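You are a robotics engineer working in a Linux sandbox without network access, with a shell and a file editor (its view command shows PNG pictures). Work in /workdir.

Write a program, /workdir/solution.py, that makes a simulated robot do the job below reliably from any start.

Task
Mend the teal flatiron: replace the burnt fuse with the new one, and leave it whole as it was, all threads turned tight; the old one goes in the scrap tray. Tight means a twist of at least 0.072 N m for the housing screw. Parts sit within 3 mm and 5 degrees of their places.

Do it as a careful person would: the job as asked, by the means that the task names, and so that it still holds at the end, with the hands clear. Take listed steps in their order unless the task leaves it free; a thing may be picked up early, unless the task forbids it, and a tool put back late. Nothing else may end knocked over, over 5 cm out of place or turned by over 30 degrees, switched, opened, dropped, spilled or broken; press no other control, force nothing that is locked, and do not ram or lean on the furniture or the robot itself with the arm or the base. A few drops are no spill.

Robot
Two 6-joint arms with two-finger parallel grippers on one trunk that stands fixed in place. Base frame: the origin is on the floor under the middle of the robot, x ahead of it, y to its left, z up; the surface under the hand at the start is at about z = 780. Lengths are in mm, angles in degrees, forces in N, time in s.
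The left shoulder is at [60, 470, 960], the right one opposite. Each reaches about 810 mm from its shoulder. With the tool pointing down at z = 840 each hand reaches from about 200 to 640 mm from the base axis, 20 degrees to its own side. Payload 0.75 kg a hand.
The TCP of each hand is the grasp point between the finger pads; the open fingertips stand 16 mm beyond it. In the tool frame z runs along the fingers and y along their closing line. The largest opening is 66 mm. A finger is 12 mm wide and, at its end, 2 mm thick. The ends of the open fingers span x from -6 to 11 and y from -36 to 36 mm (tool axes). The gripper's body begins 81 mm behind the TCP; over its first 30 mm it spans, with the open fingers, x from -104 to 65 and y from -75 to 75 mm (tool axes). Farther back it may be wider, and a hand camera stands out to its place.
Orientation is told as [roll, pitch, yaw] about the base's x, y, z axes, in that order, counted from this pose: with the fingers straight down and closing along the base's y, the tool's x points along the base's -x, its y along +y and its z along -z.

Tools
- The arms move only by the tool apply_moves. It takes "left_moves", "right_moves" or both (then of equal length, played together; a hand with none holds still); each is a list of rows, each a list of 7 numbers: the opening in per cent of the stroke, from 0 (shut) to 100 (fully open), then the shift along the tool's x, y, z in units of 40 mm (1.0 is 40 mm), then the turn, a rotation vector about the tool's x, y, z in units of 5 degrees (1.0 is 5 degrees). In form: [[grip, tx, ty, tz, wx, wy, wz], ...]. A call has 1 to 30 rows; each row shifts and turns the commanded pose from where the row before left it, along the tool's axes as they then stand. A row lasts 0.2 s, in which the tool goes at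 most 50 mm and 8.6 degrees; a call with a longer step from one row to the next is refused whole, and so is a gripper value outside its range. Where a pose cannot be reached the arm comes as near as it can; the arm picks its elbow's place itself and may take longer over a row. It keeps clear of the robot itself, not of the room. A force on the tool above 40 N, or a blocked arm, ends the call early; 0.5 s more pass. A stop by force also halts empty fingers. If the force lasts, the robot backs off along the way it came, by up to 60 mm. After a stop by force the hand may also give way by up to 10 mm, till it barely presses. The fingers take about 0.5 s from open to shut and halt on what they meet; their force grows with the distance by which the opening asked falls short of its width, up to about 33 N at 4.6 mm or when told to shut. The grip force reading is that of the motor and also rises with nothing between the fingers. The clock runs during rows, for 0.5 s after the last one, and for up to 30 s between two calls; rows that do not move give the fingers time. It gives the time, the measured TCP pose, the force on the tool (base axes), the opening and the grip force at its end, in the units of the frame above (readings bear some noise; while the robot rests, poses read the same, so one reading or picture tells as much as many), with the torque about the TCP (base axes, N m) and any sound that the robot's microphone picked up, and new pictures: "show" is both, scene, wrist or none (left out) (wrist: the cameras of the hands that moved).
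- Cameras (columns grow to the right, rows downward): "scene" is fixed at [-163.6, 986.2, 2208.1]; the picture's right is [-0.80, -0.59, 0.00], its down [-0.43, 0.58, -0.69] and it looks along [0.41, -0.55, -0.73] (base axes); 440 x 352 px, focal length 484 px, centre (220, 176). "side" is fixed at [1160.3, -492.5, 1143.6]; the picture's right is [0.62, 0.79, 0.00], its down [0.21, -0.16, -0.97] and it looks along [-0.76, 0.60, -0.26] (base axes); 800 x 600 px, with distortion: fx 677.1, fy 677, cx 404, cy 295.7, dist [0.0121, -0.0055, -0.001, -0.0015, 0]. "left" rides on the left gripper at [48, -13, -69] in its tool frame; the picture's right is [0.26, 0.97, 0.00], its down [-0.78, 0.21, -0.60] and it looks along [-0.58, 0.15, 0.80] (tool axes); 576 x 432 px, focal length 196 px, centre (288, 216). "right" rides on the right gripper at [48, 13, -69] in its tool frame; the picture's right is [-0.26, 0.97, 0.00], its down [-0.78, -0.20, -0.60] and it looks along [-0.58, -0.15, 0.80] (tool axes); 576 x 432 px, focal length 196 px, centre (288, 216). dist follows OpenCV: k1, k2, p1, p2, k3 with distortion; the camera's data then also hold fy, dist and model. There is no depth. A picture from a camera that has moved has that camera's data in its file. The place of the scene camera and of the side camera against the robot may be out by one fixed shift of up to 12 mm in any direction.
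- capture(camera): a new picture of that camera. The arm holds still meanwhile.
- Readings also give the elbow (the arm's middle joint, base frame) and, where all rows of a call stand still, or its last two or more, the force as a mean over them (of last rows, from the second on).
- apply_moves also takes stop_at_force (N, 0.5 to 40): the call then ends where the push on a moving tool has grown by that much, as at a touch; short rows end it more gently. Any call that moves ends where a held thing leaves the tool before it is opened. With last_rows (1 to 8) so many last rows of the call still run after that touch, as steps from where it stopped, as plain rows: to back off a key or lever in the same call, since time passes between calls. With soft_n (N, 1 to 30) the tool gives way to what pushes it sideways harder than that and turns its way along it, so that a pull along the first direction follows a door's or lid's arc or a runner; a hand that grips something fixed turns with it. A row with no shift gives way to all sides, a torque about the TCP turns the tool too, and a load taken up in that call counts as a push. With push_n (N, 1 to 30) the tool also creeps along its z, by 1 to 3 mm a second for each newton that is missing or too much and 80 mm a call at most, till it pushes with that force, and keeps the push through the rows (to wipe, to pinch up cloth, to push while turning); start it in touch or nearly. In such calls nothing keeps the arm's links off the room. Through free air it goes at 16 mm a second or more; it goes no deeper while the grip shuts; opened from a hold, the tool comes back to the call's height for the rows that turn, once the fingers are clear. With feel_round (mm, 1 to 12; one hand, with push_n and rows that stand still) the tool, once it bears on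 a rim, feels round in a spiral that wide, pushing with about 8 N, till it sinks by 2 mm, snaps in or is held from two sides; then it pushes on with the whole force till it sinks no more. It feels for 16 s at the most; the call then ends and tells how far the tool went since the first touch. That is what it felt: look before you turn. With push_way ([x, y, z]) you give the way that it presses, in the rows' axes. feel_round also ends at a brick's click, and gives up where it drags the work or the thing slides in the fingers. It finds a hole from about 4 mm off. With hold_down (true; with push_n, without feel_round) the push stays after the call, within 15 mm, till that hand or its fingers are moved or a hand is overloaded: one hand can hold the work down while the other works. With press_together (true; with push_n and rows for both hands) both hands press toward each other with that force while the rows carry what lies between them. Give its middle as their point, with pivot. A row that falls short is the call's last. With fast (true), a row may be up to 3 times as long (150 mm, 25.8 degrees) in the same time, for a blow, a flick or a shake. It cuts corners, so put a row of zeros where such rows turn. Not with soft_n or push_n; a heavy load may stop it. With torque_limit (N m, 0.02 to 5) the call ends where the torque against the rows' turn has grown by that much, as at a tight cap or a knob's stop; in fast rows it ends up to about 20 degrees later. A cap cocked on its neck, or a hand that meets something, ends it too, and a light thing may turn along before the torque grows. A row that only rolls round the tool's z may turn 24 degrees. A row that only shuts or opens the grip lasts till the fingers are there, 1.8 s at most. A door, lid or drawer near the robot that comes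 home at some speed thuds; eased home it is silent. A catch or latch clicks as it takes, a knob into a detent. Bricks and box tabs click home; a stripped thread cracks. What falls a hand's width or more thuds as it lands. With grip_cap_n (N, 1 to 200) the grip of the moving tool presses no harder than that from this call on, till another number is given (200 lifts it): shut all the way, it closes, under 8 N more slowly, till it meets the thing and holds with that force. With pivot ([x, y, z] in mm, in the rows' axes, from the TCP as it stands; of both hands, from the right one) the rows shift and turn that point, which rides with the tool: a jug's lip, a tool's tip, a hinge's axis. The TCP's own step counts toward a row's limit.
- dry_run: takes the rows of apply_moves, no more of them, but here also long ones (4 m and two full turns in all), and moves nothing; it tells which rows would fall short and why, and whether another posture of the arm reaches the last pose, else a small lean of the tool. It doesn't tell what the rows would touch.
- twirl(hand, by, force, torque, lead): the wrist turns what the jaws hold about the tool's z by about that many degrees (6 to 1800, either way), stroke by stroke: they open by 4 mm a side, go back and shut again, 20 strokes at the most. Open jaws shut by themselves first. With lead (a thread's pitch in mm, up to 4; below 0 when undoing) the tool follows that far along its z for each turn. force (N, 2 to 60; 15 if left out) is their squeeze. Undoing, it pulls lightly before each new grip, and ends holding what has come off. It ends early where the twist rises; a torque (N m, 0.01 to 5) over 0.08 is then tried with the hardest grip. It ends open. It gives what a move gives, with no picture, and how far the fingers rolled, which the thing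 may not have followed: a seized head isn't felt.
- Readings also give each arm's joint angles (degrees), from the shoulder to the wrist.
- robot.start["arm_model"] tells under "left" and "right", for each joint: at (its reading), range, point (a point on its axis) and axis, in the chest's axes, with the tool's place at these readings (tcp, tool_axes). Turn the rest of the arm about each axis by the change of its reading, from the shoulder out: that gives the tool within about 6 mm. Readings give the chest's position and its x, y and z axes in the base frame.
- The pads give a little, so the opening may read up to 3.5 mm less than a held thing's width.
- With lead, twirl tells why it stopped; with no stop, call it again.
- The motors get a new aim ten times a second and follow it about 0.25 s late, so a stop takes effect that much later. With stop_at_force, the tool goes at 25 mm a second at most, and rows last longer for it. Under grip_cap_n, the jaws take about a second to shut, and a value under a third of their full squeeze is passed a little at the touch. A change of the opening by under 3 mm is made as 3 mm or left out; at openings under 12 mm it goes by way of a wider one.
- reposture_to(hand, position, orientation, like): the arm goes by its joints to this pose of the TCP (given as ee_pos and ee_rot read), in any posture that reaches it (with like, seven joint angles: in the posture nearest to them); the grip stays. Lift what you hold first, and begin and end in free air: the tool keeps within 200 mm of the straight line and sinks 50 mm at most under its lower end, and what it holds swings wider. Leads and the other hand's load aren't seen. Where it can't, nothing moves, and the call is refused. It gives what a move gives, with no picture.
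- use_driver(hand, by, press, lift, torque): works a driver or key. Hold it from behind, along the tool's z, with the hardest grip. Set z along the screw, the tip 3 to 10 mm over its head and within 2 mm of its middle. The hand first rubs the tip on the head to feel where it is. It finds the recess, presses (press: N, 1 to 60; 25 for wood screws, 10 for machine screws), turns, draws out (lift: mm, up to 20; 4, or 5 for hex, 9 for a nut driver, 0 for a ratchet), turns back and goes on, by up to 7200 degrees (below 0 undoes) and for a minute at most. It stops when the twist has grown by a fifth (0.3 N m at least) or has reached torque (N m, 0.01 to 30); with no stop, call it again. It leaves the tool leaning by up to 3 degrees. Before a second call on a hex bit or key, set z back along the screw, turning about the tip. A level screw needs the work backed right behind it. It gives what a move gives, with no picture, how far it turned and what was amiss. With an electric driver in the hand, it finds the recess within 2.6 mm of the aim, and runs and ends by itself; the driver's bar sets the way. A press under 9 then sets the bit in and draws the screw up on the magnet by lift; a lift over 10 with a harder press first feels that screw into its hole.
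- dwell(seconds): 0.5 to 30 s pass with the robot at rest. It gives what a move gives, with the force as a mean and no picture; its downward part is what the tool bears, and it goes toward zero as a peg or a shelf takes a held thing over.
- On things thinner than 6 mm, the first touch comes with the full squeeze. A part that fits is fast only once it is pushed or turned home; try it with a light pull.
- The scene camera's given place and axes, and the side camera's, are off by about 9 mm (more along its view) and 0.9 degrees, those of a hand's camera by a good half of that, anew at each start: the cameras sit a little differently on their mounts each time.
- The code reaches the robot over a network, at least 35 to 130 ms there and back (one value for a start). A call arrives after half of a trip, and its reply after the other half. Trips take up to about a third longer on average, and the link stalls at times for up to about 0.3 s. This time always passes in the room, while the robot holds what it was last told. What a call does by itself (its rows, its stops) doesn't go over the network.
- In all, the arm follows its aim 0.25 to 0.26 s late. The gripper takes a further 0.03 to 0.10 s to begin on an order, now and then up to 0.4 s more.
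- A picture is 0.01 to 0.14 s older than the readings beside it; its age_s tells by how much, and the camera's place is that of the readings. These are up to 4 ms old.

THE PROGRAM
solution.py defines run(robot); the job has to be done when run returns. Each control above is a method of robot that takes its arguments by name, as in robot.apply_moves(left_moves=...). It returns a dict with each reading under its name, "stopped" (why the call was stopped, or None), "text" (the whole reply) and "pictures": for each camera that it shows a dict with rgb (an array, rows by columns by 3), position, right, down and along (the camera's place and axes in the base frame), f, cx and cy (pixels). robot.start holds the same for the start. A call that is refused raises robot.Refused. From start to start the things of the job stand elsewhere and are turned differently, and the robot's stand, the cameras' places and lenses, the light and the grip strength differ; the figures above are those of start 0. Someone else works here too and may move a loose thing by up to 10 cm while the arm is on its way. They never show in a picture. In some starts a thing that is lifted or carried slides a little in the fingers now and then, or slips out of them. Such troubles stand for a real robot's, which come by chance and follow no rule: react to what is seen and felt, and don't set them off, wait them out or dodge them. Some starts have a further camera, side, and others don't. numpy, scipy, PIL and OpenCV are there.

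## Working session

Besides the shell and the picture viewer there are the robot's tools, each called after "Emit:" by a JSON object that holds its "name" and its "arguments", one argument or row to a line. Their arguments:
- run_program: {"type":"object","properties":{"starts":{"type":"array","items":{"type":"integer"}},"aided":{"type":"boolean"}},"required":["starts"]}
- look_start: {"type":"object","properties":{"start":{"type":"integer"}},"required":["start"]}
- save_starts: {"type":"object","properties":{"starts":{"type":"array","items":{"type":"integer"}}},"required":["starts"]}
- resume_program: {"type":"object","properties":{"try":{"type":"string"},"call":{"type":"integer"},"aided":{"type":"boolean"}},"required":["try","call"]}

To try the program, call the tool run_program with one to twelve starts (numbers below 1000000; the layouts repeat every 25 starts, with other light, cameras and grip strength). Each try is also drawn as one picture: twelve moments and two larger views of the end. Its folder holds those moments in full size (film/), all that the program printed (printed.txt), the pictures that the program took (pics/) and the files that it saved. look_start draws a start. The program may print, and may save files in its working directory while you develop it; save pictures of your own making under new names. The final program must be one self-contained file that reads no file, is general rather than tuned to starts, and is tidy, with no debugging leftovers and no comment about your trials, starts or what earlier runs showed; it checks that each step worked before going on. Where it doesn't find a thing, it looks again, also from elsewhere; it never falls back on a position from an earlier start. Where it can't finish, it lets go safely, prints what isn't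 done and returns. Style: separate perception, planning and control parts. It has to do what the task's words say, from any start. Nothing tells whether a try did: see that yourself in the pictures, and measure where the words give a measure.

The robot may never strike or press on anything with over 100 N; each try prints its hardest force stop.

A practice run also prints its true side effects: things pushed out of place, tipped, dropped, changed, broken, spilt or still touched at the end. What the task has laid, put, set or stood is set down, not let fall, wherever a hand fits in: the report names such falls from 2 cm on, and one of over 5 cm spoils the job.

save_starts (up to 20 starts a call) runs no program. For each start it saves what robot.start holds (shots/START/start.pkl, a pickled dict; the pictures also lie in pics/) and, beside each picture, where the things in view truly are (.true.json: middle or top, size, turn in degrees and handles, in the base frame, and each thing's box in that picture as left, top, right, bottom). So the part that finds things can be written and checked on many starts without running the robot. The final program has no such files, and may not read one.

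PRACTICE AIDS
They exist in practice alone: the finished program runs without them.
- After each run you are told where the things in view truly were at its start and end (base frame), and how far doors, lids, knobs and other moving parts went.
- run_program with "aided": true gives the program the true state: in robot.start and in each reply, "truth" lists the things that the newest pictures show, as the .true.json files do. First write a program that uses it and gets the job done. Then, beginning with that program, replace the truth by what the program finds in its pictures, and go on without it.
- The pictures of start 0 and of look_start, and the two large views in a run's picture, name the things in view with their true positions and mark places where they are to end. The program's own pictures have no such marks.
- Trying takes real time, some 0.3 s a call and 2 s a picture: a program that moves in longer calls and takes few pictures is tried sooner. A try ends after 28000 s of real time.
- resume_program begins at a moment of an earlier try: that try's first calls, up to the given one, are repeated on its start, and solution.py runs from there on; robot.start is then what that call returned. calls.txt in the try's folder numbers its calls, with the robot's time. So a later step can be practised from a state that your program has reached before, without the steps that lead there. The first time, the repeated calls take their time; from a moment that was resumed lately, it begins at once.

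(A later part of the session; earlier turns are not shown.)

```bash
cd /workdir; cat src/e_arm.py
```

```text
# ======================================================================================================================
# Control
# ======================================================================================================================


class Mishap(Exception):
    """A step did not work out. It may at another try, after a new look."""


class Caught(Mishap):
    """A part does not come out of the iron."""


class Stuck(Exception):
    """The job cannot go on."""


class Arm:
    """One arm, moved in true poses, with the joints' friction made up for."""

    LEADS = np.array([[0.12, -0.2, 0.1, 0.1, 0.25, 0.15], [-0.14, -0.4, -0.7, -0.15, -0.4, -0.2]])
    JUMP = np.array([0.04, 0.1, 0.15, 0.12, 0.12, 0.15])
    MOST_PULL = np.array([1.2, 3.0, 2.5, 1.5, 2.2, 2.2])
    SHOULDER_LOAD = -2.1
    STRAIGHTEST = 4.0
    STROKE = 66.0

    def __init__(self, robot, side):
        self.robot, self.side = robot, side
        start = robot.start
        self.chain = Chain(start["arm_model"][side], np.array(start["chest position"]).round())
        self.sounds = ""
        self.take(start)
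        self.picture = start["pictures"][side]
        axes = np.array([self.picture["right"], self.picture["down"], self.picture["along"]]).T
        camera = frame(self.picture["position"], Rotation.from_matrix(axes).as_matrix())
        self.calibration = Calibration(self.chain, inverse(self.read_pose) @ camera)
        self.doubt = 25.0
        self.gains = np.ones(3)
        self.command = self.q.copy()
        self.opening = min(self.gap, self.STROKE)

    def take(self, reply):
        """Keeps the readings of a reply."""
        self.reply = reply
        self.read_pose = pose_of_reading(reply[self.side + "_ee_pos"], reply[self.side + "_ee_rot"])
        q = self.chain.joints_of(reply[self.side + "_joint angles"])
        pose, jacobian = self.chain.forward(q, True)
        weights = np.array([0.4, 0.4, 0.4, 1, 1, 1])
        system = np.vstack([jacobian * weights[:, None], np.eye(6)])
        self.q = q + np.linalg.lstsq(system, np.r_[offset(pose, self.read_pose) * weights, np.zeros(6)], rcond=None)[0]
        self.force = np.array(reply.get(self.side + "_mean force", reply[self.side + "_force"]))
        self.gap = reply[self.side + "_finger_gap"]
        self.sounds += "".join(line for line in reply["text"].splitlines() if "heard" in line)

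    @property
    def pose(self):
        return self.calibration.tool(self.q)

    @property
    def popped(self):
        """Whether the last catch that was heard let go."""
        return "pop" in self.sounds.rpartition("snap")[2]

    def view(self):
        self.picture = self.robot.capture(camera=self.side)["pictures"][self.side]
        view = View(self.picture, self.calibration, self.q.copy(), self.gap)
        view.develop(self.gains)
        return view

    def lead(self, q, direction):
        """How far each command has to run ahead of its joint to move it in the given direction."""
        lead = np.where(direction > 0, self.LEADS[0], self.LEADS[1])
        if direction[1] < 0:
            lead[1] += self.SHOULDER_LOAD * np.hypot(*(self.chain.forward(q)[:2, 3] - self.chain.shoulder[:2])) / 500
        return lead

    @property
    def idle(self):
        """The command at which friction holds every joint still."""
        return self.q + (self.lead(self.q, -np.ones(6)) + self.LEADS[0]) / 2

    def resync(self):
        """Makes the robot's commanded pose the one kept here, with no joint pulling."""
        command = self.idle
        pose = self.chain.forward(command)
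        angles = Rotation.from_matrix(pose[:3, :3] @ TOOL_DOWN).as_euler("xyz", degrees=True).tolist()
        with contextlib.suppress(self.robot.Refused):
            self.take(self.robot.reposture_to(hand=self.side, position=pose[:3, 3].tolist(), orientation=angles,
                                              like=self.reply[self.side + "_joint angles"]))
            self.command = command

    def send(self, rows, **options):
        """Sends rows of opening (mm), shift (mm) and turn (degrees). Returns why the robot stopped early, or None."""
        rows = (np.array(rows, float) / np.r_[self.STROKE / 100, 40, 40, 40, 5, 5, 5]).round(7).tolist()
        for first in range(0, len(rows), 30):
            self.take(self.robot.apply_moves(**{self.side + "_moves": rows[first:first + 30]}, **options))
            if self.reply["stopped"]:
                self.command = self.q.copy()
                return self.reply["stopped"]
        return None

    def play(self, commands, rest=1, **options):
        """Sends joint commands, one a row, and some rows at rest."""
        poses = [self.chain.forward(self.command)]
        for command in commands:
            self.command = np.clip(command, self.chain.low + 1, self.chain.high - 1)
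            self.command[2] = max(command[2], self.chain.crank + self.STRAIGHTEST)
            last, pose = poses[-1], self.chain.forward(self.command)
            gap = offset(last, pose)
            pieces = int(max(np.linalg.norm(gap[:3]) / 48, np.linalg.norm(gap[3:]) / 8.4)) + 1
            poses += [blend(last, pose, (i + 1) / pieces) for i in range(pieces)]
        steps = [inverse(a) @ b for a, b in zip(poses, poses[1:])] + [np.eye(4)] * rest
        return self.send([np.r_[self.opening, step[:3, 3], turn_of(step)] for step in steps], **options)

    def follow(self, path):
        """Moves through joint angles, one set a row."""
        commands, lead, turned_at = [], self.command - self.q, self.q.copy()
        for q in path:
            moving = np.abs(q - turned_at) > 0.06
            lead = np.where(moving, self.lead(q, q - turned_at), lead)
            turned_at = np.where(moving, q, turned_at)
            commands.append(q + lead)
        return self.play(commands)

    def line(self, target, step=20.0):
        """Moves straight to a pose, by so many mm a row."""
        start = self.pose
        gap = offset(start, target)
        count = int(max(np.linalg.norm(gap[:3]) / step, np.linalg.norm(gap[3:]) / 7.0)) + 1
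        return self.follow([self.calibration.joints(blend(start, target, (i + 1) / count)) for i in range(count)])

    def motions(self, focus):
        """How a point that rides with the tool moves, and how the tool turns, for one degree of each joint."""
        pose, jacobian = self.chain.forward(self.q, True)
        jacobian[:3] += np.radians(np.cross(jacobian[3:].T, pose[:3, :3] @ focus)).T
        return jacobian

    def error(self, target, focus):
        return offset(self.pose @ frame(focus), target @ frame(focus))

    def nudge(self, target, tolerance=(0.5, 0.5, 1.0, 0.9, 0.9, 0.6), focus=(0, 0, 0)):
        """One correction toward a pose, by those joints that help more than their stick-slip harms."""
        scale = 1 / np.array(tolerance)
        error, jacobian = self.error(target, focus) * scale, self.motions(focus) * scale[:, None]
        best = None
        for used in itertools.product((True, False), repeat=6):
            used = np.array(used)
            change = np.zeros(6)
            change[used] = np.linalg.lstsq(jacobian[:, used], error, rcond=None)[0]
            cost = np.sum((jacobian @ change - error) ** 2) + np.sum((jacobian[:, used] * self.JUMP[used]) ** 2) * 0.5
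            if used.any() and (best is None or cost < best[0]):
                best = cost, change, used
        _, change, used = best
        wanted = self.q + change + self.lead(self.q, change) - np.sign(change) * self.JUMP
        further = self.command + change * 0.8
        command = np.where(change > 0, np.maximum(wanted, further), np.minimum(wanted, further))
        command = np.where(used, command, self.command)
        return self.play([np.clip(command, self.idle - self.MOST_PULL, self.idle + self.MOST_PULL)])

    def settle(self, target, across=0.5, along=1.5, twist=0.6, focus=(0, 0, 0), tries=6):
        """Corrects the pose until the readings show it near enough: sideways, in height and in heading.

        The longer that takes, the more is let pass, so that it ends on one of the better tries.
        """
        tolerance = np.array([across, across, along, 0.9, 0.9, twist])
        for tried in range(3 * tries):
            slack = max(0.5 + tried / tries, 1)
            if (np.abs(self.error(target, focus)) < tolerance * slack).all() or self.force[2] > 12:
                break
            self.nudge(target, tolerance, focus)

    def thread(self, target, focus, twist, through):
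        """Takes a point that rides with the tool down to its place at a pose, and a little through it."""
        q = self.calibration.joints(target)
        q[1] += 4 / self.motions(focus)[2, 1]
        self.settle(self.calibration.tool(q), 0.3, 1.0, twist, focus, 12)
        return self.creep(focus, through - self.error(target, focus)[2])

    def creep(self, focus, drop):
        """Lowers a point that rides with the tool by the shoulder alone, in the shortest slips that friction allows."""
        command, goal, lead = self.idle, apply(self.pose, focus)[2] - drop, self.LEADS[0, 1] - 0.35
        for _ in range(30):
            height = apply(self.pose, focus)[2]
            if height < goal or self.force[2] > 6:
                break
            command[1] = self.q[1] + lead
            count = int(np.abs(command - self.command).max() / 0.4) + 1
            stopped = self.play(np.linspace(self.command, command, count + 1)[1:])
            if stopped:
                return stopped
            lead += 0.07 * (height - apply(self.pose, focus)[2] < 0.5)
        return None

    def rise(self, start, height):
        """Goes up to a height over a pose in short steps, well centred."""
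        for level in np.arange(height, self.pose[2, 3] - start[2, 3] + 0.5, -1.7)[::-1]:
            self.settle(raised(start, level), 0.6, 1.0, tries=2)

    def glide(self, target):
        """Moves sideways to a pose in short steps, none of them upward."""
        for _ in range(14):
            gap = offset(target, self.pose)
            left = np.linalg.norm(gap[:2])
            if left < 0.9:
                break
            self.nudge(shifted(target, np.r_[gap[:2] * max(1 - 2.5 / left, 0), min(gap[2], 0)]))

    def roll(self, angle, **options):
        return self.play([self.command + (0, 0, 0, 0, 0, angle)], **options)

    def sink(self, target, beyond=0.0, step=3.0, bearing=5.0, free=None, focus=(0, 0, 0), up=UP):
        """Goes down to a pose, or beyond it, in short steps and well centred, until the hand bears on something.

        Returns the height over the pose at which it ends, and whether it bears.
        """
        forces, height = [], np.inf
        for _ in range(60):
            before, height = height, self.pose[2, 3] - target[2, 3]
            if free is not None and height < 3 and self.force[2] > free + bearing:
                return height, True
            if height + beyond < (0.7 if before - height > 0.15 else 1.6):
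                break
            stopped = self.nudge(shifted(target, up / up[2] * max(height - step, -beyond)), focus=focus)
            forces.append(self.force[2])
            if stopped or forces[-1] > (min(np.median(forces[:3]), 2.0) if free is None else free + 2) + bearing:
                return self.pose[2, 3] - target[2, 3], True
        return self.pose[2, 3] - target[2, 3], False

    def grip(self, opening, rest=2):
        self.opening = opening
        return self.play([], rest)

    @contextlib.contextmanager
    def pinching(self, force):
        """Keeps the fingers shut with a small force meanwhile."""
        opening, self.opening = self.opening, 0.0
        self.play([], 10, grip_cap_n=force)
        try:
            yield
        finally:
            self.grip(opening, 4)
            self.play([], 1, grip_cap_n=200)

    def press(self, force):
        """Pushes straight down for a moment. The command is not known after that, until a resync."""
        self.send([np.r_[self.opening, np.zeros(6)]] * 8, push_n=force, push_way=(-self.pose[2, :3]).tolist())
        self.command = self.q.copy()

    def strokes(self, count, angle, opening, shut):
        """Opens, rolls back, shuts and rolls on by an angle, so many times; ends shut."""
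        def rows(grip, roll):
            pieces = max(2, int(np.ceil(abs(roll) / 23)))
            return [[grip, 0, 0, 0, 0, 0, share] for share in [0] + [roll / pieces] * pieces + [0]]
        self.opening = shut
        return self.send((rows(opening, -angle) + rows(shut, angle)) * count)
```

```bash
cd /workdir; sed -n 1030,1092p runs/064_start210/log.txt | cut -c1-260
```

```text
2180.6 1194  sight iron q0.95 n69 d [ 0.4 -0.1 -0.1  0.  -0.   0.2] sd [0.7 0.2 0.6 0.4 0.4 0.2]
2180.6 1194  head [-0.4 -0.1] in tool [ 0.3 -0.  14.5]
2182.6 1196   <settle [351.7 120.2 871.1] e[ 0.3 -0.3 -0.4  0.1 -0.2 -0.1] F[ 3.6 -3.4 -1.7] tz -0.000 gap 13.5 
2184.5 1198   <sink [-0.70,True] [350.9 122.4 866.8] e[-0.4  1.9 -0.7  0.3  0.5  0.1] F[-3.2  3.9  6.4] tz -0.004 gap 13.9 
2188.2 1202   <settle [351.9 120.6 872.2] e[ 0.6  0.1  0.7  0.   0.1 -0.2] F[-0.8  2.3 -0.2] tz -0.004 gap 13.5 
2192.1 1206   <sink [-0.61,True] [351.3 119.8 866.9] e[-0.  -0.6 -0.6  0.3  0.6  0. ] F[-4.4  2.7  7.1] tz 0.012 gap 14.1 
2192.1 1206  <ready [351.3 119.8 866.9] e[-0.  -0.6 -0.6  0.3  0.6  0. ] F[-4.4  2.7  7.1] tz 0.012 gap 14.1 
2198.9 1207  <strokes [3,24.00,13.50,0.00] [351.3 116.2 867.1]  F[-3.8 -1.3  8.1] tz -0.031 gap 7.4 
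2199.8 1208  <grip [13.50,1] [352.9 117.5 866.8]  F[-2.2 -0.5  5.3] tz -0.040 gap 13.7 
2199.8 1209  VIEW 127 left needle [358, 90, 843] y97.0 t0
2199.8 1209  sight iron q0.94 n68 d [ 0.3  0.3  0.   0.  -0.  -0.3] sd [0.7 0.2 0.6 0.4 0.4 0.2]
2199.8 1209  head [-0.4 -0.1] in tool [-0.7  1.  14.3]
2205.8 1215   <settle [351.7 121.  869.4] e[ 0.   0.3 -2.2  0.  -0.2  0.2] F[-1.4  1.2  0.6] tz -0.029 gap 13.5 
2207.9 1217   <sink [-0.70,True] [351.7 120.5 866.9] e[ 0.1 -0.1 -0.7 -0.3 -0.2 -0.2] F[-1.4  2.1  3.1] tz 0.010 gap 13.7 
2207.9 1217  <ready [351.7 120.5 866.9] e[ 0.1 -0.1 -0.7 -0.3 -0.2 -0.2] F[-1.4  2.1  3.1] tz 0.010 gap 13.7 
2210.0 1219  <grip [0,3] [351.2 120.2 867. ]  F[ 0.2 -0.7 -0.1] tz -0.027 gap 7.6 
2211.0 1220  TEXT stopped in row 3 (left hand): the torque grew by the amount asked; the commanded pose is now the measured one
2211.0 1220  !! [] stopped in row 3 (left hand): the torque grew by the amount asked; the commanded pose is now the measured one F [-1.5  0.9  0.5]
2211.9 1221  <grip [13.50,1] [351.8 120.8 866.9]  F[-0.1  0.5  0.2] tz -0.044 gap 13.7 
2211.9 1221 <resists (1, 4) True turned -5.52 
2214.1 1223 <back_off [349.8 121.8 894.6]  F[ 1.2  0.2 -2.4] tz -0.001 gap 13.7 
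2214.1 1223 == turn the rear screw tight wall 3443
2214.1 1223 >stand_over rear
2214.1 1223  <turning_stance stance(right rear lean 16 to 180 sw 22.5) 
2220.7 1225   <travel left [ 311.7  492.7 1080.5] e[ 1.7 -0.8  0.5  0.1  0.  -0.1] F[-0.3  0.1 -0.9] tz 0.010 gap 13.7 
2227.0 1227   <travel right [348.8 -80.7 909.4] e[-1.5 -2.4 -3.2 -0.2 -0.3  0. ] F[-1.1 -0.3 -1.3] tz -0.005 gap 29.8 
2227.0 1228   VIEW 128 right screw [355, -75, 856] y9.0 t53| screw [357, 116, 850] y132.0 t0
2227.0 1228   sight iron q0.88 n157 d [ 0.8  0.2 -0.5 -0.2  0.3  0. ] sd [0.2 0.2 0.3 0.1 0.2 0.2]
2227.0 1228  <locate iron [351.8  25.5 855.3] [351.4  33.  788.6] y89.7 t0.4 
2230.3 1231  <grip [30.00,1] [351.4 -78.  883.5]  F[0.4 0.8 1.9] tz -0.035 gap 29.8 
2230.3 1232  VIEW 129 right 
2230.3 1232  sight iron q0.79 n110 d [-0.3 -0.  -0.1 -0.1  0.3  0.2] sd [0.2 0.3 0.3 0.2 0.1 0.3]
2230.3 1232  head [-4.  -4.9] in tool [-3.7  0.  25.9]
2230.3 1232  >stand_up stance(right rear lean 16 to 180 sw 22.5) [-4.  -4.9  0. ]
2230.3 1232   <cradle [348.3 -80.2 868.5] y72.6 t15.8 
2234.1 1234   <travel right [344.2 -84.5 883.4] e[-0.1  0.6  0.9  0.5 -0.1 -0.1] F[1.4 1.6 1.1] tz 0.009 gap 17.9 
2236.8 1237    <settle [344.8 -84.5 883.3] e[ 0.5  0.6 -0.1  0.2 -0.  -0.1] F[-2.6 -3.5  0.1] tz -0.017 gap 17.9 
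2243.5 1244    <sink [-0.82,True] [344.4 -84.5 867.7] e[ 0.1  0.6 -0.8 -0.4 -0.   0.3] F[ 0.5 -1.5  7.1] tz -0.012 gap 17.9 
2243.5 1244   <ready [344.4 -84.5 867.7] e[ 0.1  0.6 -0.8 -0.4 -0.   0.3] F[ 0.5 -1.5  7.1] tz -0.012 gap 17.9 
2249.4 1248    TEXT stops so far: 1, the hardest at 95 N
2249.4 1248    TEXT stopped in row 2 (right hand): the force on the tool passed its limit at 95 N (the readings are from after the stop); the commanded pose is now the measured one
2249.4 1248    !! ['heard: thud, thud'] stopped in row 2 (right hand): the force on the tool passed its limit at 95 N (the readings are from after the stop); the commanded pose is now the measured one F [-0.1  0.3 -2.5]
2250.4 1249    TEXT stops so far: 1, the hardest at 95 N
2250.4 1249    !! ['heard: thud, thud, thud, thud']  F [-2.9 -2.4 -0.7]
2251.4 1250    TEXT stops so far: 1, the hardest at 95 N
2252.3 1251    TEXT stops so far: 1, the hardest at 95 N
2253.3 1252    TEXT stops so far: 1, the hardest at 95 N
2261.0 1260   <glide [395.  -70.5 947. ] e[44.7  7.3 79.4  6.7 -5.4 -0.4] F[-0.1 -0.7  0.2] tz -0.028 gap 6.3 
2262.6 1261   <grip [18.00,4] [394.2 -69.8 947.1]  F[-0.2 -0.6  0.4] tz 0.012 gap 18.2 
2264.1 1263    resync right lead was [ 0.2  1.6  0.5  0.5 -0.4 -0.5] moved [-0.1 -0.1 -0.  -0.1  0.   0. ] 
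2265.2 1264   <back_off [394.  -70.2 963.6]  F[ 0.1 -0.7 -3.1] tz -0.044 gap 18.2 
2270.4 1266   <travel right [351.1 -77.5 883.5] e[-0.3  0.6 -0.  -0.1 -0.1 -0. ] F[-0.9 -0.5 -0.1] tz 0.041 gap 18.2 
2272.4 1268  <grip [30.00,1] [351.9 -78.6 884.1]  F[ 2.4  3.3 -1.1] tz -0.001 gap 30.2 
2272.4 1269  VIEW 130 right screw [346, -71, 874] y89.0 t41| screw [1062, 1116, 85] y71.0 t79| needle [746, 1029, 37] y176.0 t180| heel rest [498, -83, 813] y92.0 t52| scrap tray [413, -247, 804] y-158.0 t0
2272.4 1269  sight iron q0.02 n115 d [ 0.   0.8 -0.1  0.1 -0.1 -0.1] sd [0.9 1.5 1.  0.4 0.4 1.1]
2272.4 1269  head None in tool [-3.4 -0.6 26.6]
2274.8 1271  <back_off [350.9 -79.4 908.5]  F[-0.8 -1.6 -2.4] tz 0.007 gap 30.2 
2274.8 1271  ** Mishap the rear screw is not where it was
2274.8 1271 == turn the rear screw tight wall 3522
2274.8 1271 >stand_over rear
2274.8 1271  <turning_stance stance(right rear lean 16 to 180 sw 22.5) 
2279.2 1273   <travel right [351.1 -77.1 947.3] e[-0.3  1.  -0.2 -0.1 -0.3 -0. ] F[-0.8  0.6 -1. ] tz 0.000 gap 30.2 
2279.2 1274   VIEW 131 right screw [344, -70, 937] y89.0 t41
```

```bash
cd /workdir; cat src/f_job.py | sed -n 1,430p
```

```text
class Job:
    """The steps of the repair."""

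    TRIES = 8
    THREAD, PITCH = 6.15, 0.8
    STROKE_OPENING, LIGHT_GRIP, CRADLE_OPENING, WIDE_OPENING = 13.5, 5.5, 18.0, 30.0
    HEAVY, PINCH = 7.3, 2.0

    def __init__(self, robot):
        self.arms = [Arm(robot, side) for side in ("left", "right")]
        self.parts = iron_parts()
        whole = [SOLEPLATE, BURNT_FUSE, SKIRT, TANK, HOUSING, *HEADS.values(), NEEDLE, HEEL]
        self.bench = Bench(Thing(whole, frame((430, 60, 790)), "iron"))
        self.iron, self.tray = self.bench.iron, Thing([TRAY], np.eye(4), "scrap tray")
        self.planner = Planner(self.bench, self.arms)
        self.at_work = list(self.arms)
        self.held = self.grip = self.helper = self.fallen = None
        self.parked, self.side_views = [], {}
        self.out = dict.fromkeys(SCREWS, 0.0)

    def steps(self):
        heel, housing, tank, skirt, old, new, needle = self.parts.values()
        return [
            ("find the iron, the new fuse and the scrap tray", self.survey),
            ("take the heel rest off", lambda: self.take_off(heel, [housing, tank, skirt])),
            ("free the needle", lambda: self.free_needle(needle)),
            ("undo the nose screw", lambda: self.undo("nose")),
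            ("undo the rear screw", lambda: self.undo("rear")),
            ("take the housing off", lambda: self.open_up(housing, [tank, skirt])),
            ("take the tank off", lambda: self.take_off(tank, [skirt])),
            ("take the skirt off", lambda: self.take_off(skirt, [])),
            ("put the burnt fuse in the scrap tray", lambda: self.scrap(old)),
            ("fit the new fuse", lambda: self.put_on(new)),
            ("put the skirt on", lambda: self.put_on(skirt)),
            ("put the tank on", lambda: self.put_on(tank)),
            ("put the housing on", lambda: self.put_on(housing)),
            ("turn the nose screw tight", lambda: self.do_up("nose")),
            ("turn the rear screw tight", lambda: self.do_up("rear")),
            ("push the needle home", lambda: self.seat_needle(needle)),
            ("put the heel rest on", lambda: self.put_on(heel))]

    def run(self):
        steps = self.steps()
        try:
            while steps:
                self.attempt(steps[0][1])
                steps.pop(0)
        except (Stuck, self.arms[0].robot.Refused) as trouble:
            print("Stopped:", trouble)
            print("Not done:", "; ".join(name for name, _ in steps))
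        try:
            self.let_go()
            self.use(None)
        except (Mishap, Stuck) as trouble:
            print("The hands are not at rest:", trouble)

    def attempt(self, step):
        for tries_left in range(self.TRIES)[::-1]:
            try:
                self.let_go()
                self.recover()
                return step()
            except Mishap as mishap:
                if not tries_left:
                    raise Stuck(mishap)

    # Moving

    def use(self, arm):
        """Sends the other arm to rest, unless it holds the iron."""
        for other in [other for other in self.at_work if other not in (arm, self.helper)]:
            self.travel(other, rest_pose(other))
            self.at_work.remove(other)
        if arm and arm not in self.at_work:
            self.at_work.append(arm)

    def travel(self, arm, goal):
        carrying = self.held and self.grip.arm is arm
        path = self.planner.route(arm, goal, *((self.held, self.grip.pose) if carrying else ()))
        if path is None:
            raise Mishap("no clear way for the %s hand" % arm.side)
        self.check(arm, arm.follow(path))
        arm.resync()

    def check(self, arm, stopped=None):
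        """Makes sure that a move went through and that what is carried is still there."""
        if self.held and self.grip.arm is arm:
            self.held.pose = arm.pose @ inverse(self.grip.pose)
            if arm.gap < self.grip.hold.width - 4:
                self.lost()
        if stopped:
            arm.resync()
            raise Mishap(stopped)

    def lost(self):
        part, arm = self.held, self.grip.arm
        self.held, self.fallen = None, part
        self.back_off(arm)
        raise Mishap("the %s slipped from the fingers" % part.name)

    def back_off(self, arm, height=45):
        arm.resync()
        self.check(arm, arm.line(within_reach(arm, raised(arm.pose, height)), 12))

    # Looking

    def look(self, arm, pose=None):
        if pose is not None:
            self.use(arm)
            self.travel(arm, pose)
        view = arm.view()
        arm.gains = arm.gains * view.balance(self.bench.board, self.bench.others())
        return view

    def chart(self, arm, pose):
        """Looks from a pose with the hand wide open, and notes where the board is bare."""
        arm.opening = arm.STROKE
        view = self.look(arm, pose)
        self.bench.map.update(view, self.bench.others())
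        return view

    def overviews(self, points):
        """Views from above of one point after another."""
        for point, turned in points:
            for arm in self.planner.nearest_first(point):
                pose = self.planner.overview(arm, point, turned=turned)
                if pose is not None:
                    yield self.chart(arm, pose)
                    break

    def search(self, thing, near, spread=70.0):
        """Looks for a thing round a place, and then farther and farther from it."""
        def wanted(places):
            return 1 / (1 + (np.linalg.norm(places - near, axis=1) / spread) ** 4)

        for arm, pose, point in itertools.islice(self.planner.lookouts(wanted, 170, self.at_work), 12):
            view = self.chart(arm, pose)
            guess = thing.at(self.bench.laid(thing, point, 0))
            found = candidates([view], guess, self.bench.board, self.bench.others(thing), 170, thing.headings)
            for score, pose in found[:2]:
                if score > max(0.35, 0.8 * found[0][0]) and self.inspect(thing, pose):
                    return
        raise Stuck("the %s is nowhere to be seen" % thing.name)

    def inspect(self, thing, pose):
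        """Looks from close by whether a thing lies about at a pose."""
        known, thing.pose = thing.pose, pose
        for arm, pose in self.planner.close_ups(thing, self.at_work)[:1]:
            if self.bench.seek(thing, [self.look(arm, pose)], 25, thing.headings):
                return True
        thing.pose = known
        return False

    def locate(self, thing, arm, tool, opening):
        """Looks at a thing from over the pose at which the hand is to work on it."""
        before, arm.opening = thing.pose, opening
        pose = self.planner.vantage(arm, thing, tool, opening)
        if pose is None:
            raise Mishap("no place to look from")
        view = self.look(arm, pose)
        if not (self.bench.confirm(thing, [view]) or self.bench.seek(thing, [view], 40, range(-24, 25, 8))):
            if thing in self.parts.values():
                self.fallen = thing
            else:
                self.search(thing, thing.place)
            raise Mishap("the %s is not where it had been" % thing.name)
        if np.linalg.norm(thing.place - apply(before, thing.middle)) > 9 or abs(offset(before, thing.pose)[5]) > 7:
            raise Mishap("the %s has moved" % thing.name)

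    def recover(self):
        """Finds a part that has slipped or been moved. It may be back in its seat, or lie askew."""
        part, iron = self.fallen, self.iron
        if part is None:
            return
        board = self.bench.board.pose[2, 3]
        foot = np.clip(part.pose[2, 3] + part.foot, board, board + POST_TOP)
        part.pose = self.bench.laid(part, part.place, heading(part.pose), foot)
        views = [self.chart(arm, pose) for arm, pose in self.planner.close_ups(part, self.at_work, 160)[:3]]
        seats = part.seats(iron.pose)
        if not self.bench.seek_fallen(part, views, seats):
            part.pose, part.askew = self.bench.laid(part, part.place, heading(part.pose)), False
            self.search(part, part.place)
        self.fallen = None
        self.parked = [other for other in self.parked if other is not part]
        gaps = [np.abs(offset(part.pose, seat)) for seat in seats]
        if not part.snap and any((gap < (9, 9, 3, 2, 2, 5)).all() for gap in gaps):
            self.count_as_seated(part)
        self.bench.confirm(iron, views)

    def survey(self):
        for arm in self.arms:
            arm.resync()
        self.find_iron()
        views = [view for arm in self.at_work + [arm for arm in self.arms if arm not in self.at_work]
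                 for view in self.calibrate(arm)]
        for view in views:
            self.bench.map.update(view, [self.iron])
        self.bench.loose = []
        for thing in (self.tray, self.parts["new fuse"]):
            self.search(thing, apply(self.bench.board.pose, (-200, -50, 0)), 170)
            self.bench.loose.append(thing)

    def find_iron(self):
        for x, y in ((430, 90), (430, -90), (450, 300), (450, -300), (560, 120), (560, -120), (300, 0)):
            point = np.array([x, y, 800.0])
            arm = self.planner.nearest_first(point)[0]
            self.use(arm)
            self.iron.pose = self.bench.board.pose = frame((x, y, 790))
            for radius in (220, 70):
                pose = within_reach(arm, aimed(point, 270, 22, bearing(arm, point)))
                self.check(arm, arm.line(pose, 30))
                view = arm.view()
                view.balance(self.bench.board, [self.iron])
                if not self.bench.seek(self.iron, [view], radius, spread=Bench.UNSURE, reaches=Bench.FAR):
                    break
                point = self.iron.place * (1, 1, 0) + (0, 0, 800)
                self.iron.pose = self.bench.laid(self.iron, point, heading(self.iron.pose))
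            else:
                self.bench.board.pose = self.iron.pose
                return
        raise Stuck("the iron is nowhere to be seen")

    def calibrate(self, arm):
        """Learns an arm's errors from views of the iron, the board and its own fingers."""
        first = not any(other.calibration.values.any() for other in self.arms)
        board, iron, views, found = self.bench.board, self.iron, [], []
        free = (15, 15, 8, 0.01, 0.01, 4) if first else (0.01,) * 6
        for k, pose in enumerate(self.planner.calibration_poses(arm, 8)):
            arm.opening = (66.0, 36.0, 66.0, 16.0)[k % 4]
            view, known = self.look(arm, pose), iron.pose
            if self.bench.seek(iron, [view], 50, (-6, 0, 6), Bench.UNSURE, Bench.FAR):
                views.append(view)
                found += self.bench.sighting(iron, [view], Bench.UNSURE, reaches=(3, 2)).outlines
                iron.pose = known
                calibrate(arm.calibration, [found], [], [iron], [free], 30)
                calibrate(arm.calibration, [found], [], [iron], [free], 3)
                board.pose = iron.pose if first else board.pose
        if len(views) < 5:
            raise Mishap("too few views of the iron")
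        for reach, finger_reach in ((8, 14), (6, 10), (4, 6), (3, 4), (2, 3), (2, 2)):
            outlines = [[Outline(view, thing, [other] + view.fingers).search(reach) for view in views]
                        for thing, other in ((iron, board), (board, iron))]
            fingers = [(Outline(view, view.fingers[k], [view.fingers[1 - k]]).search(finger_reach), k)
                       for view in views for k in (0, 1)]
            calibrate(arm.calibration, outlines, fingers, [iron, board], [free, free], 0.5 * finger_reach)
            if first:
                board.pose = raised(board.pose, iron.pose[2, 3] - board.pose[2, 3])
        if self.bench.sighting(iron, views, (0.01,) * 6, reaches=(2,)).quality < 0.6:
            raise Mishap("the views of the iron do not agree")
        arm.doubt = 0.0
        return views

    # Taking and putting

    def pick(self, part, grip):
        """Grips a part where it lies or sits and lifts it clear."""
        if part in self.bench.loose:
            self.close_on(part, grip)
            height = self.planner.way_up(part)[-1, 2]
            self.held, self.grip, part.askew = part, grip, False
            return self.back_off(grip.arm, height)
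        with self.steadied(grip):
            self.close_on(self.iron, grip)
            self.draw_out(part, grip)

    @contextlib.contextmanager
    def steadied(self, grip):
        """Has the other hand hold the iron down meanwhile, if the grip calls for it."""
        if grip.helper is None:
            yield
            return
        arm, tool = grip.helper
        self.locate(self.iron, arm, self.iron.pose @ tool, 20)
        tool, arm.opening = self.iron.pose @ tool, 0.0
        try:
            self.check(arm, arm.line(raised(tool, 30)))
            self.check(arm, arm.line(raised(tool, 10), 6))
            height, bears = arm.sink(tool, beyond=7, step=4, bearing=8, free=0.0)
            if not bears or abs(height) > 5:
                raise Mishap("the %s hand does not get to hold the iron" % arm.side)
            self.helper, self.bench.hands = arm, [Thing([OTHER_HAND], arm.pose)]
            yield
        finally:
            self.helper, self.bench.hands = None, []
            self.back_off(arm)
            self.use(grip.arm)

    def draw_out(self, part, grip):
        """Lifts a gripped part out of the iron; puts it back if the iron hangs on it."""
        arm, start = grip.arm, grip.arm.pose
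        part.pose = self.iron.pose
        self.iron.shapes = [shape for shape in self.iron.shapes if shape not in part.shapes]
        self.bench.loose.append(part)
        self.held, self.grip = part, grip
        if HOUSING in part.shapes:
            arm.rise(start, 10)
        stopped = arm.line(raised(start, 20), 3)
        caught = part.latched = part.latched and not arm.popped
        self.check(arm, stopped)
        if HOUSING in part.shapes:
            self.weigh_up()
            caught = np.linalg.norm(offset(grip.pose, self.grip.pose)[3:]) > 4
        for shift in self.planner.way_out(part):
            if not caught and arm.force[2] > -self.HEAVY:
                self.check(arm, arm.line(shifted(start, shift), 5))
        if caught or arm.force[2] < -self.HEAVY:
            arm.sink(start, step=5, free=0.0)
            self.leave_in_seat()
            raise Caught("the %s does not come free" % part.name)

    def leave_in_seat(self):
        part = self.held
        self.release()
        self.count_as_seated(part)

    def count_as_seated(self, part):
        part.askew = False
        self.bench.loose.remove(part)
        self.iron.shapes += part.shapes

    def recheck(self, arm, thing):
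        if not self.bench.confirm(thing, [self.look(arm)], Bench.CLOSE):
            self.back_off(arm, 25)
            raise Mishap("the %s is not where it was" % thing.name)

    def close_on(self, thing, grip):
        arm, hold = grip.arm, grip.hold
        arm.sounds = ""
        self.locate(thing, arm, thing.pose @ grip.pose, hold.opening)
        up = thing.pose[:3, 2] if thing.askew else UP
        self.check(arm, arm.line(shifted(thing.pose @ grip.pose, 30 * up)))
        self.check(arm, arm.line(shifted(thing.pose @ grip.pose, 18 * up), 6))
        self.recheck(arm, thing)
        tool = thing.pose @ grip.pose
        arm.settle(shifted(tool, 18 * up), 0.7, 3)
        height, _ = arm.sink(tool, step=6, up=up)
        if height < 2.5:
            arm.settle(tool, 0.5, 0.8 if hold.floor else 1.2, tries=4)
            arm.grip(0, 3)
            if abs(arm.gap - hold.width) < 2.5:
                return
            arm.grip(hold.opening)
        self.back_off(arm)
        raise Mishap("the fingers did not get hold")

    def weigh_up(self):
        """Measures how the held part lies in the fingers. Returns the view."""
        part, grip = self.held, self.grip
        self.check(grip.arm)
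        view = self.look(grip.arm)
        closing = np.abs(grip.pose[:3, 1])
        spread = np.r_[3 - 2.3 * closing, 2 + 4 * closing]
        for scale, reaches in ((1, (8, 5, 3, 2)), (2.5, (20, 14, 9, 5, 3, 2))):
            seen = self.bench.sighting(part, [view], spread * scale, reaches=reaches, pivot=np.array(grip.hold.touch))
            if seen.quality > 0.5:
                part.pose = seen.pose
                self.grip = grip._replace(pose=inverse(seen.pose) @ view.tool)
                break
        return view

    def release(self):
        """Opens the fingers, draws the hand up and leaves the part where the hand had it."""
        part, grip, arm = self.held, self.grip, self.grip.arm
        self.check(arm)
        self.held = None
        arm.resync()
        arm.grip(grip.hold.opening, 3)
        self.back_off(arm)

    def set_down(self, pose):
        """Stands the held part at a pose on the board or in the tray."""
        part, arm = self.held, self.grip.arm
        self.use(arm)
        self.travel(arm, within_reach(arm, raised(pose, 48) @ self.grip.pose))
        self.weigh_up()
        tool = self.tool_for(pose)
        self.check(arm, arm.line(raised(tool, 16), 8))
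        height, _ = arm.sink(tool, beyond=2.0, step=5, bearing=4)
        if height > 7:
            self.back_off(arm)
            raise Mishap("the spot for the %s is taken" % part.name)
        grip = self.grip
        self.release()
        part.pose = pose
        self.locate(part, arm, tool, grip.hold.opening)

    def tool_for(self, pose):
        """The tool's pose that brings the held part to a pose, or to its place if the arm cannot turn it so."""
        tool = pose @ self.grip.pose
        if reachable(self.grip.arm, raised(tool, 15), 604):
            return tool
        touch = np.array(self.grip.hold.touch)
        return pose @ frame(touch) @ frame(rotation=self.grip.rotation) @ frame(-apply(inverse(self.grip.pose), touch))

    def let_go(self):
        """Stands what the hand still holds on the nearest free spot."""
        if self.held:
            part, grip = self.held, self.grip
            self.back_off(grip.arm, 20)
            spots = self.planner.spots(part, self.bench.others(part))
            for pose in sorted(spots, key=lambda spot: np.linalg.norm(offset(part.pose, spot))):
                if self.planner.can_hold(grip, part, pose, self.planner.LIFT, self.planner.obstacles(part)):
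                    return self.set_down(pose)
            raise Stuck("no room to set the %s down" % part.name)

    def take_off(self, part, next_parts):
        if part in self.parked:
            grip = self.any_grip(part)
            return self.locate(part, grip.arm, part.pose @ grip.pose, grip.hold.opening)
        later = [self.parts["burnt fuse"], self.parts["new fuse"]]
        move = self.planner.parking([part] + next_parts, later)
        if move:
            list(self.overviews([(apply(move.pose, part.middle), 0)]))
            move = self.planner.parking([part] + next_parts, later)
        if not move:
            list(self.overviews([(apply(self.bench.board.pose, (x, -60, 0)), 0) for x in (-250, 0, 250)]))
            raise Mishap("no room for the " + part.name)
        self.pick(part, move.grip)
        self.parked.append(part)
        self.set_down(move.pose)

    def open_up(self, housing, next_parts):
        """Takes the housing off. If a screw holds it, or it drops back, both screws are seen to again."""
        for end in () if housing in self.bench.loose else SCREWS:
            self.undo(end)
        try:
            self.take_off(housing, next_parts)
        except Mishap as mishap:
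```

```bash
cd /workdir; cat src/f_job.py | sed -n 430,831p
```

```text
        except Mishap as mishap:
            if self.fallen or isinstance(mishap, Caught):
                self.out = dict.fromkeys(SCREWS, self.THREAD + (1.0 if self.fallen else -0.5))
            raise

    def any_grip(self, part):
        grips = self.planner.first_grips(part)
        if not grips:
            raise Stuck("the %s is out of reach" % part.name)
        return grips[0]

    def bring(self, part, goals, way):
        """Gets a part into a grip that reaches one of its goals, by way of the board if need be."""
        for _ in range(3):
            move, direct = self.planner.carry(part, goals, way)
            if move is None:
                raise Mishap("no grip takes the %s to its place" % part.name)
            self.pick(part, move.grip)
            if direct:
                return move.pose
            self.set_down(move.pose)
        raise Mishap("the %s does not get within reach" % part.name)

    def scrap(self, fuse):
        for view in self.overviews([(self.tray.place, 0)]):
            if not self.bench.confirm(self.tray, [view], (8, 8, 0.7, 0.3, 0.3, 6)):
                self.search(self.tray, self.tray.place)
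        floor = self.tray.pose[2, 3] + TRAY_FLOOR
        yaws = heading(self.tray.pose) + np.arange(0, 360, 30)
        goals = [self.bench.laid(fuse, self.tray.place, yaw, floor) for yaw in yaws]
        self.set_down(self.bring(fuse, goals, self.planner.LIFT))

    def put_on(self, part):
        if part not in self.bench.loose:
            grip = self.any_grip(part)
            return self.locate(self.iron, grip.arm, self.iron.pose @ grip.pose, grip.hold.opening)
        way = self.planner.way_out(part)
        turned = inverse(self.iron.pose) @ self.bring(part, part.seats(self.iron.pose), way)
        arm = self.grip.arm
        self.travel(arm, shifted(self.iron.pose @ turned, way[-1] + (0, 0, 6)) @ self.grip.pose)
        try:
            self.fit(part, turned)
        except Mishap:
            if self.held:
                self.check(arm, arm.line(shifted(self.iron.pose @ turned, way[-1]) @ self.grip.pose, 5))
                self.let_go()
                self.locate(self.iron, arm, self.iron.pose @ turned @ self.grip.pose, arm.STROKE)
            raise
        tool = arm.pose
        self.leave_in_seat()
        self.locate(self.iron, arm, tool, self.grip.hold.opening)

    def fit(self, part, turned):
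        """Takes the held part through its gates and into its seat. It feels round for them, with a new aim from
        above after every few tries. At the very last try, screws that miss their posts are left for later.
        """
        arm, self.side_views = self.grip.arm, {}
        for first in range(0, 16, 4):
            tries = [np.zeros(3)] + spiral(12)[first:first + 4]
            if all(any(self.insert(part, gate, turned, aside, len(tries) > 1) for aside in tries)
                   for gate in part.gates):
                return
            top = shifted(self.iron.pose @ turned, self.planner.way_out(part)[-1] + (0, 0, 6))
            self.check(arm, arm.line(top @ self.grip.pose, 5))
        raise Mishap("the %s does not go in" % part.name)

    def take_aim(self, turned):
        """Measures the held part and the iron in one view. Returns the tool's pose that seats the part."""
        view = self.weigh_up()
        for scale, reaches in ((1, (8, 5, 3, 2)), (4, (18, 12, 8, 5, 3, 2))):
            spread = np.multiply((1.5, 1.5, 0.5, 0.2, 0.2, 1), (scale, scale, 1, 1, 1, scale))
            seen = self.bench.sighting(self.iron, [view], spread, reaches=reaches)
            if seen.quality > 0.55 and seen.count > 60:
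                self.iron.pose = seen.pose
                break
        if apply(self.grip.pose, TIP_CORNERS)[:, 2].min() < HOLDER_TOP + 0.5:
            self.held.holds = [hold._replace(floor=hold.floor + 0.7) for hold in self.held.holds]
            raise Mishap("the fingertips would meet the holder before the %s is home" % self.held.name)
        return self.tool_for(self.iron.pose @ turned)

    def insert(self, part, gate, turned, aside, watched):
        """Lowers the held part through a gate, and after the last one into its seat. Returns whether it went."""
        arm, housing, last = self.grip.arm, HOUSING in part.shapes, gate is part.gates[-1]
        tool = shifted(self.take_aim(turned), self.iron.pose[:3, :3] @ (aside * gate.play))
        focus = apply(inverse(self.grip.pose), gate.point)
        if arm.pose[2, 3] - tool[2, 3] > gate.height + 9:
            self.check(arm, arm.line(raised(tool, gate.height + 8), 4))
        hanging, error = self.hanging_screws() if housing and last else ([], np.zeros(3))
        tool, height = shifted(tool, -error * (1, 1, 0)), gate.height - error[2]
        self.check(arm, arm.thread(raised(tool, height), focus, np.clip(70 / part.size, 0.25, 0.8), gate.through))
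        arm.sounds = ""
        if not last:
            went = not arm.sink(raised(tool, height - 9), focus=focus)[1] and self.needle_enters()
        elif watched and not self.screws_enter(hanging):
            went = False
        else:
            left, bears = arm.sink(tool, beyond=4.0, bearing=6, focus=focus)
            self.check(arm)
            went = left < 3.5 and bears and self.snap_in(arm, part.snap)
        if not went:
            arm.resync()
            if housing:
                arm.rise(tool, height + 2)
            self.check(arm, arm.line(raised(tool, height + 9), 4))
        return went

    def snap_in(self, arm, force):
        """Pushes what is under the hand home, if it takes a push. Returns whether it is home."""
        for more in (0, 6, 12) if force else ():
            if "snap" not in arm.sounds:
                arm.press(force + more)
        return not force or "snap" in arm.sounds

    def watch(self, x):
        """The free hand's view from the side of a spot on the held housing's deck, or None if it gets none."""
        self.check(self.grip.arm)
        other = next(arm for arm in self.arms if arm is not self.grip.arm)
        other.opening = other.STROKE
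        if x not in self.side_views:
            self.side_views[x] = self.planner.side_view(other, self.held, self.grip, x)
        pose = self.side_views[x]
        if pose is None:
            return None
        if np.linalg.norm(offset(other.pose, pose)) > 12:
            path = self.planner.route(other, pose)
            if path is None:
                self.side_views[x] = None
                return None
            self.at_work = list(self.arms)
            self.check(other, other.follow(path))
            other.resync()
        return other.view()

    def needle_enters(self):
        """Whether the needle has gone down with the housing, rather than been left standing on the tank."""
        view = self.watch(NEEDLE_X)
        housing = view and self.bench.seen_beside(self.held, view)
        lift = housing and find_knob(view, housing)
        return lift is None or lift < 4

    def watch_screw(self, x):
        view = self.watch(x)
        return view and self.bench.screw_beside(self.held, view, x)

    def hanging_screws(self):
        """The screws that hang free in the held housing, and the shift by which the aim at their posts is out."""
        seen = {x: self.watch_screw(x) for x in list(SCREWS.values())[::-1]}
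        hanging = [x for x in SCREWS.values() if not (seen[x] and seen[x].upset > 2.5)]
        errors = np.array([seen[x].error for x in hanging if seen[x]] or [np.zeros(3)])
        return hanging, np.r_[errors[:, :2].mean(0).clip(-2.5, 2.5), errors[:, 2].min().clip(-4, 2)]

    def screws_enter(self, waiting):
        """Whether some screws find their posts.

        The housing is lowered just so far that their heads show it. Any lower, a screw that missed would topple
        and wedge in its hole.
        """
        arm, telling = self.grip.arm, 6.3
        for _ in range(5):
            heights = {}
            for x in waiting:
                seen = self.watch_screw(x)
                if seen and seen.upset > 1.1:
                    return False
                if seen and seen.height > telling:
                    heights[x] = seen.height
            if not heights:
                break
            waiting = sorted(heights, key=heights.get)
            lowest = apply(inverse(self.grip.pose), (waiting[0], 0, DECK))
            self.check(arm, arm.creep(lowest, max(heights[waiting[0]] - telling, 0.6)))
        return True

    # The needle

    def free_needle(self, needle):
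        """Pulls the needle out of its catch and leaves it in the housing."""
        self.any_grip(needle)
        grip = next(self.planner.steadied_first(needle, self.planner.first_grips(needle)))
        arm = grip.arm
        with self.steadied(grip):
            self.close_on(self.iron, grip)
            tool = arm.pose
            self.check(arm, arm.line(raised(tool, 12), 3))
            free = arm.popped or grip.helper is not None and arm.force[2] > -5
            arm.sink(raised(tool, 3 * free), step=5)
            arm.grip(grip.hold.opening)
            self.back_off(arm)
        if not free:
            raise Mishap("the needle does not come free")
        self.iron.shapes = [LOOSE_NEEDLE if shape is NEEDLE else shape for shape in self.iron.shapes]
        self.parts["housing"].shapes = [HOUSING, LOOSE_NEEDLE]

    def seat_needle(self, needle):
        self.iron.shapes = [NEEDLE if shape is LOOSE_NEEDLE else shape for shape in self.iron.shapes]
        grip = self.any_grip(needle)
        arm = grip.arm
        self.locate(self.iron, arm, self.iron.pose @ grip.pose, 20)
        top = apply(self.iron.pose, (NEEDLE_X, 0, NEEDLE.high[2]))
        tool = frame(top, (self.iron.pose @ grip.pose)[:3, :3]) @ frame((-PAD_X, 0, -TIP_Z))
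        arm.opening = 6.0
        self.check(arm, arm.line(raised(tool, 14), 10))
        arm.settle(raised(tool, 14), 0.8, 3)
        arm.sounds = ""
        height, _ = arm.sink(tool, beyond=4.0)
        home = height < 6 and self.snap_in(arm, needle.snap)
        self.back_off(arm)
        if not home:
            raise Mishap("the needle does not snap home")

    # The screws

    def rise(self, end):
        return self.PITCH * np.clip(self.out[end], 0, self.THREAD)

    def at_screw(self, stance, roll=0.0, ahead=0.7):
        return stance_pose(stance, self.iron.pose, roll, self.rise(stance.end), ahead)

    def stand_over(self, end):
        """Brings a hand over a screw, and stands the screw up if it leans in its hole."""
        stance = self.planner.turning_stance(end)
        if stance is None:
            raise Stuck("the %s screw is out of reach" % end)
        arm = stance.arm
        self.iron.shapes = [shape for shape in self.iron.shapes if shape is not HEADS[end]]
        self.locate(self.iron, arm, self.at_screw(stance), self.WIDE_OPENING)
        self.check(arm, arm.line(raised(self.at_screw(stance), 26), 12))
        for _ in range(7):
            self.check(arm, arm.line(raised(self.at_screw(stance), 16), 6))
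            arm.grip(self.WIDE_OPENING, 1)
            leaning = self.sight_screw(stance)
            if leaning is None:
                arm.opening = self.STROKE_OPENING + 2
                return stance
            self.stand_up(stance, leaning)
        self.back_off(arm, 25)
        raise Mishap("the %s screw does not stand in its hole" % end)

    def sight_screw(self, stance):
        """Corrects the iron's pose from a view of a screw. Returns how far its head leans aside, or None."""
        view, loose = self.look(stance.arm), self.out[stance.end] > self.THREAD - 1
        known = self.bench.confirm(self.iron, [view], Bench.CLOSE)
        place = apply(self.iron.pose, (SCREWS[stance.end], 0, DECK + HEAD_MIDDLE + self.rise(stance.end)))
        for shapes in [[HOUSING, SCREW_HOLES]] * int(loose and known) + [[HOUSING]]:
            shift = find_head(view, Thing(shapes, self.iron.pose), place, np.eye(3)[:2])
            aside = shift is not None and np.linalg.norm(shift) > 2.5
            if aside and loose and known:
                return np.r_[shift, 0]
        if shift is not None and not aside:
            self.iron.pose = shifted(self.iron.pose, (*shift, 0))
        elif not known:
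            self.back_off(stance.arm, 25)
            raise Mishap("the %s screw is not where it was" % stance.end)
        return None

    def stand_up(self, stance, leaning):
        """Pinches the head of a loose screw that leans in its hole and leads it over the hole.

        A screw that leans far has its tip on the post's rim. Its head is led on, which levers the tip off the rim.
        """
        arm = stance.arm
        past = -unit(leaning) * np.clip(np.linalg.norm(leaning) - 3.3, 0.8, 4.5)
        tool = self.planner.cradle(stance, [leaning, past], self.CRADLE_OPENING)
        if tool is None:
            self.back_off(arm, 25)
            raise Mishap("the fingers have no room at the %s screw" % stance.end)
        arm.opening = self.CRADLE_OPENING
        self.travel(arm, raised(shifted(tool, leaning), 14))
        self.ready(stance, shifted(tool, leaning), 3)
        arm.resync()
        tool = raised(tool, arm.pose[2, 3] - tool[2, 3])
        with arm.pinching(self.PINCH):
            if arm.gap > 5:
                arm.glide(shifted(tool, past))
        self.back_off(arm, 16)
        self.travel(arm, raised(self.at_screw(stance), 16))

    def astray(self, arm, tool):
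        """Whether the fingers stand too far from a screw's middle for a good grip."""
        error = offset(arm.pose, tool)
        return np.linalg.norm(error[:2]) > 1.7 or np.linalg.norm(error[3:]) > 2.5

    def ready(self, stance, tool, bearing):
        """Brings the open fingers round the screw's head and lets them touch the deck."""
        arm = stance.arm
        for _ in range(4):
            height = arm.pose[2, 3] - tool[2, 3]
            if height > 4 or self.astray(arm, tool):
                over = raised(tool, max(height, 4))
                arm.resync()
                self.check(arm, arm.line(over))
                arm.settle(over, 0.7, 2.5, tries=4)
            height, bears = arm.sink(tool, beyond=6, step=2.5, bearing=bearing, free=0.0)
            if height > 3.3:
                break
            if bears and not self.astray(arm, tool):
                return
        self.back_off(arm, 25)
        raise Mishap("the fingers do not get round the %s screw" % stance.end)

    def roll_to(self, stance, roll):
        stance.arm.roll(roll - turn_of(inverse(self.at_screw(stance)) @ stance.arm.pose)[2], rest=0)

    def turn_screw(self, stance, goal, hard=False):
        """Strokes until a screw should be so many turns out.

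        A free thread is run with a light grip, just off the deck. Hard strokes are short and bear on the deck.
        """
        arm, end, misses = stance.arm, stance.end, 0
        sense = np.sign(self.out[end] - goal)
        swing, ahead, shut = (12 * sense, 2.0, 0.0) if hard else (stance.swing * sense, 0.7, self.LIGHT_GRIP)
        self.roll_to(stance, swing)
        while sense * (self.out[end] - goal) > 0:
            tool = self.at_screw(stance, swing, ahead)
            if hard or misses or self.astray(arm, tool) or arm.pose[2, 3] - tool[2, 3] > 1.3:
                self.ready(stance, tool, 5 if hard else 3)
            if not hard:
                arm.resync()
            for _ in range(1 if hard else 5):
                stopped = arm.strokes(3, 2 * swing, self.STROKE_OPENING, shut)
                misses = misses + 1 if stopped or not 6.5 < arm.gap < 10 else 0
                self.out[end] -= (not misses) * 6 * swing / 360 * 0.92 * np.cos(np.radians(stance.lean)) ** 2
                if misses or sense * (self.out[end] - goal) <= 0 or self.astray(arm, self.at_screw(stance, swing)):
                    break
            arm.grip(self.STROKE_OPENING, 1)
            if self.sight_screw(stance) is not None or misses > 3:
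                self.back_off(arm, 25)
                raise Mishap("the fingers do not get the %s screw" % end)

    def resists(self, stance, sense, tries=2):
        """Whether a screw holds out against one of some firm turns one way."""
        arm = stance.arm
        self.roll_to(stance, -11 * sense)
        self.ready(stance, self.at_screw(stance, -11 * sense, 2.0), 3)
        for _ in range(tries):
            arm.resync()
            arm.grip(0, 3)
            stopped = 6.5 < arm.gap < 10 and "torque" in (arm.roll(22 * sense, torque_limit=0.02) or "")
            arm.grip(self.STROKE_OPENING, 1)
            if stopped:
                return True
            self.roll_to(stance, -11 * sense)
        return False

    def stands_out(self, stance, height):
        """Feels whether a screw's head reaches to a height over the deck."""
        arm, over = stance.arm, raised(self.at_screw(stance, ahead=2.0), height)
        arm.resync()
        self.check(arm, arm.line(over))
        arm.settle(over, 0.8, 0.6)
        arm.grip(self.LIGHT_GRIP, 3)
        there = arm.gap > 6.5
        arm.grip(self.STROKE_OPENING)
        return there

    def undo(self, end):
        free = self.THREAD + 1.2
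        if self.out[end] >= free:
            return
        stance = self.stand_over(end)
        for _ in range(4 if self.out[end] < 1 else 0):
            self.turn_screw(stance, self.out[end] + 0.25, hard=True)
            if not self.resists(stance, -1):
                break
            self.out[end] = 0.0
        self.turn_screw(stance, free)
        out = self.stands_out(stance, 5.5)
        self.back_off(stance.arm, 25)
        if not out:
            self.out[end] = 0.0
            raise Mishap("the %s screw has not come out" % end)

    def do_up(self, end):
        """Runs a screw down to its seat, then turns it on with the hardest grip until the fingers only slip."""
        self.out[end] = np.clip(self.out[end], 0, self.THREAD)
        stance = self.stand_over(end)
        self.turn_screw(stance, -0.3)
        if self.stands_out(stance, 4.5):
            self.back_off(stance.arm, 25)
            self.out[end] = self.THREAD / 2
            raise Mishap("the %s screw has not gone in" % end)
        for _ in range(3):
            if self.resists(stance, 1):
                break
            self.turn_screw(stance, self.out[end] - 0.6)
        for _ in range(3):
            self.turn_screw(stance, self.out[end] - 1.0, hard=True)
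            if self.resists(stance, 1, 4):
                break
        else:
            print("The %s screw is down on its seat, but its twist was too small to feel." % end)
        self.back_off(stance.arm, 25)
        self.iron.shapes.append(HEADS[end])


def spiral(count):
    """Small shifts to try, the nearest first."""
    return [np.sqrt(k) * np.array([np.cos(2.4 * k), np.sin(2.4 * k), 0]) for k in range(count)]


def run(robot):
    Job(robot).run()
```

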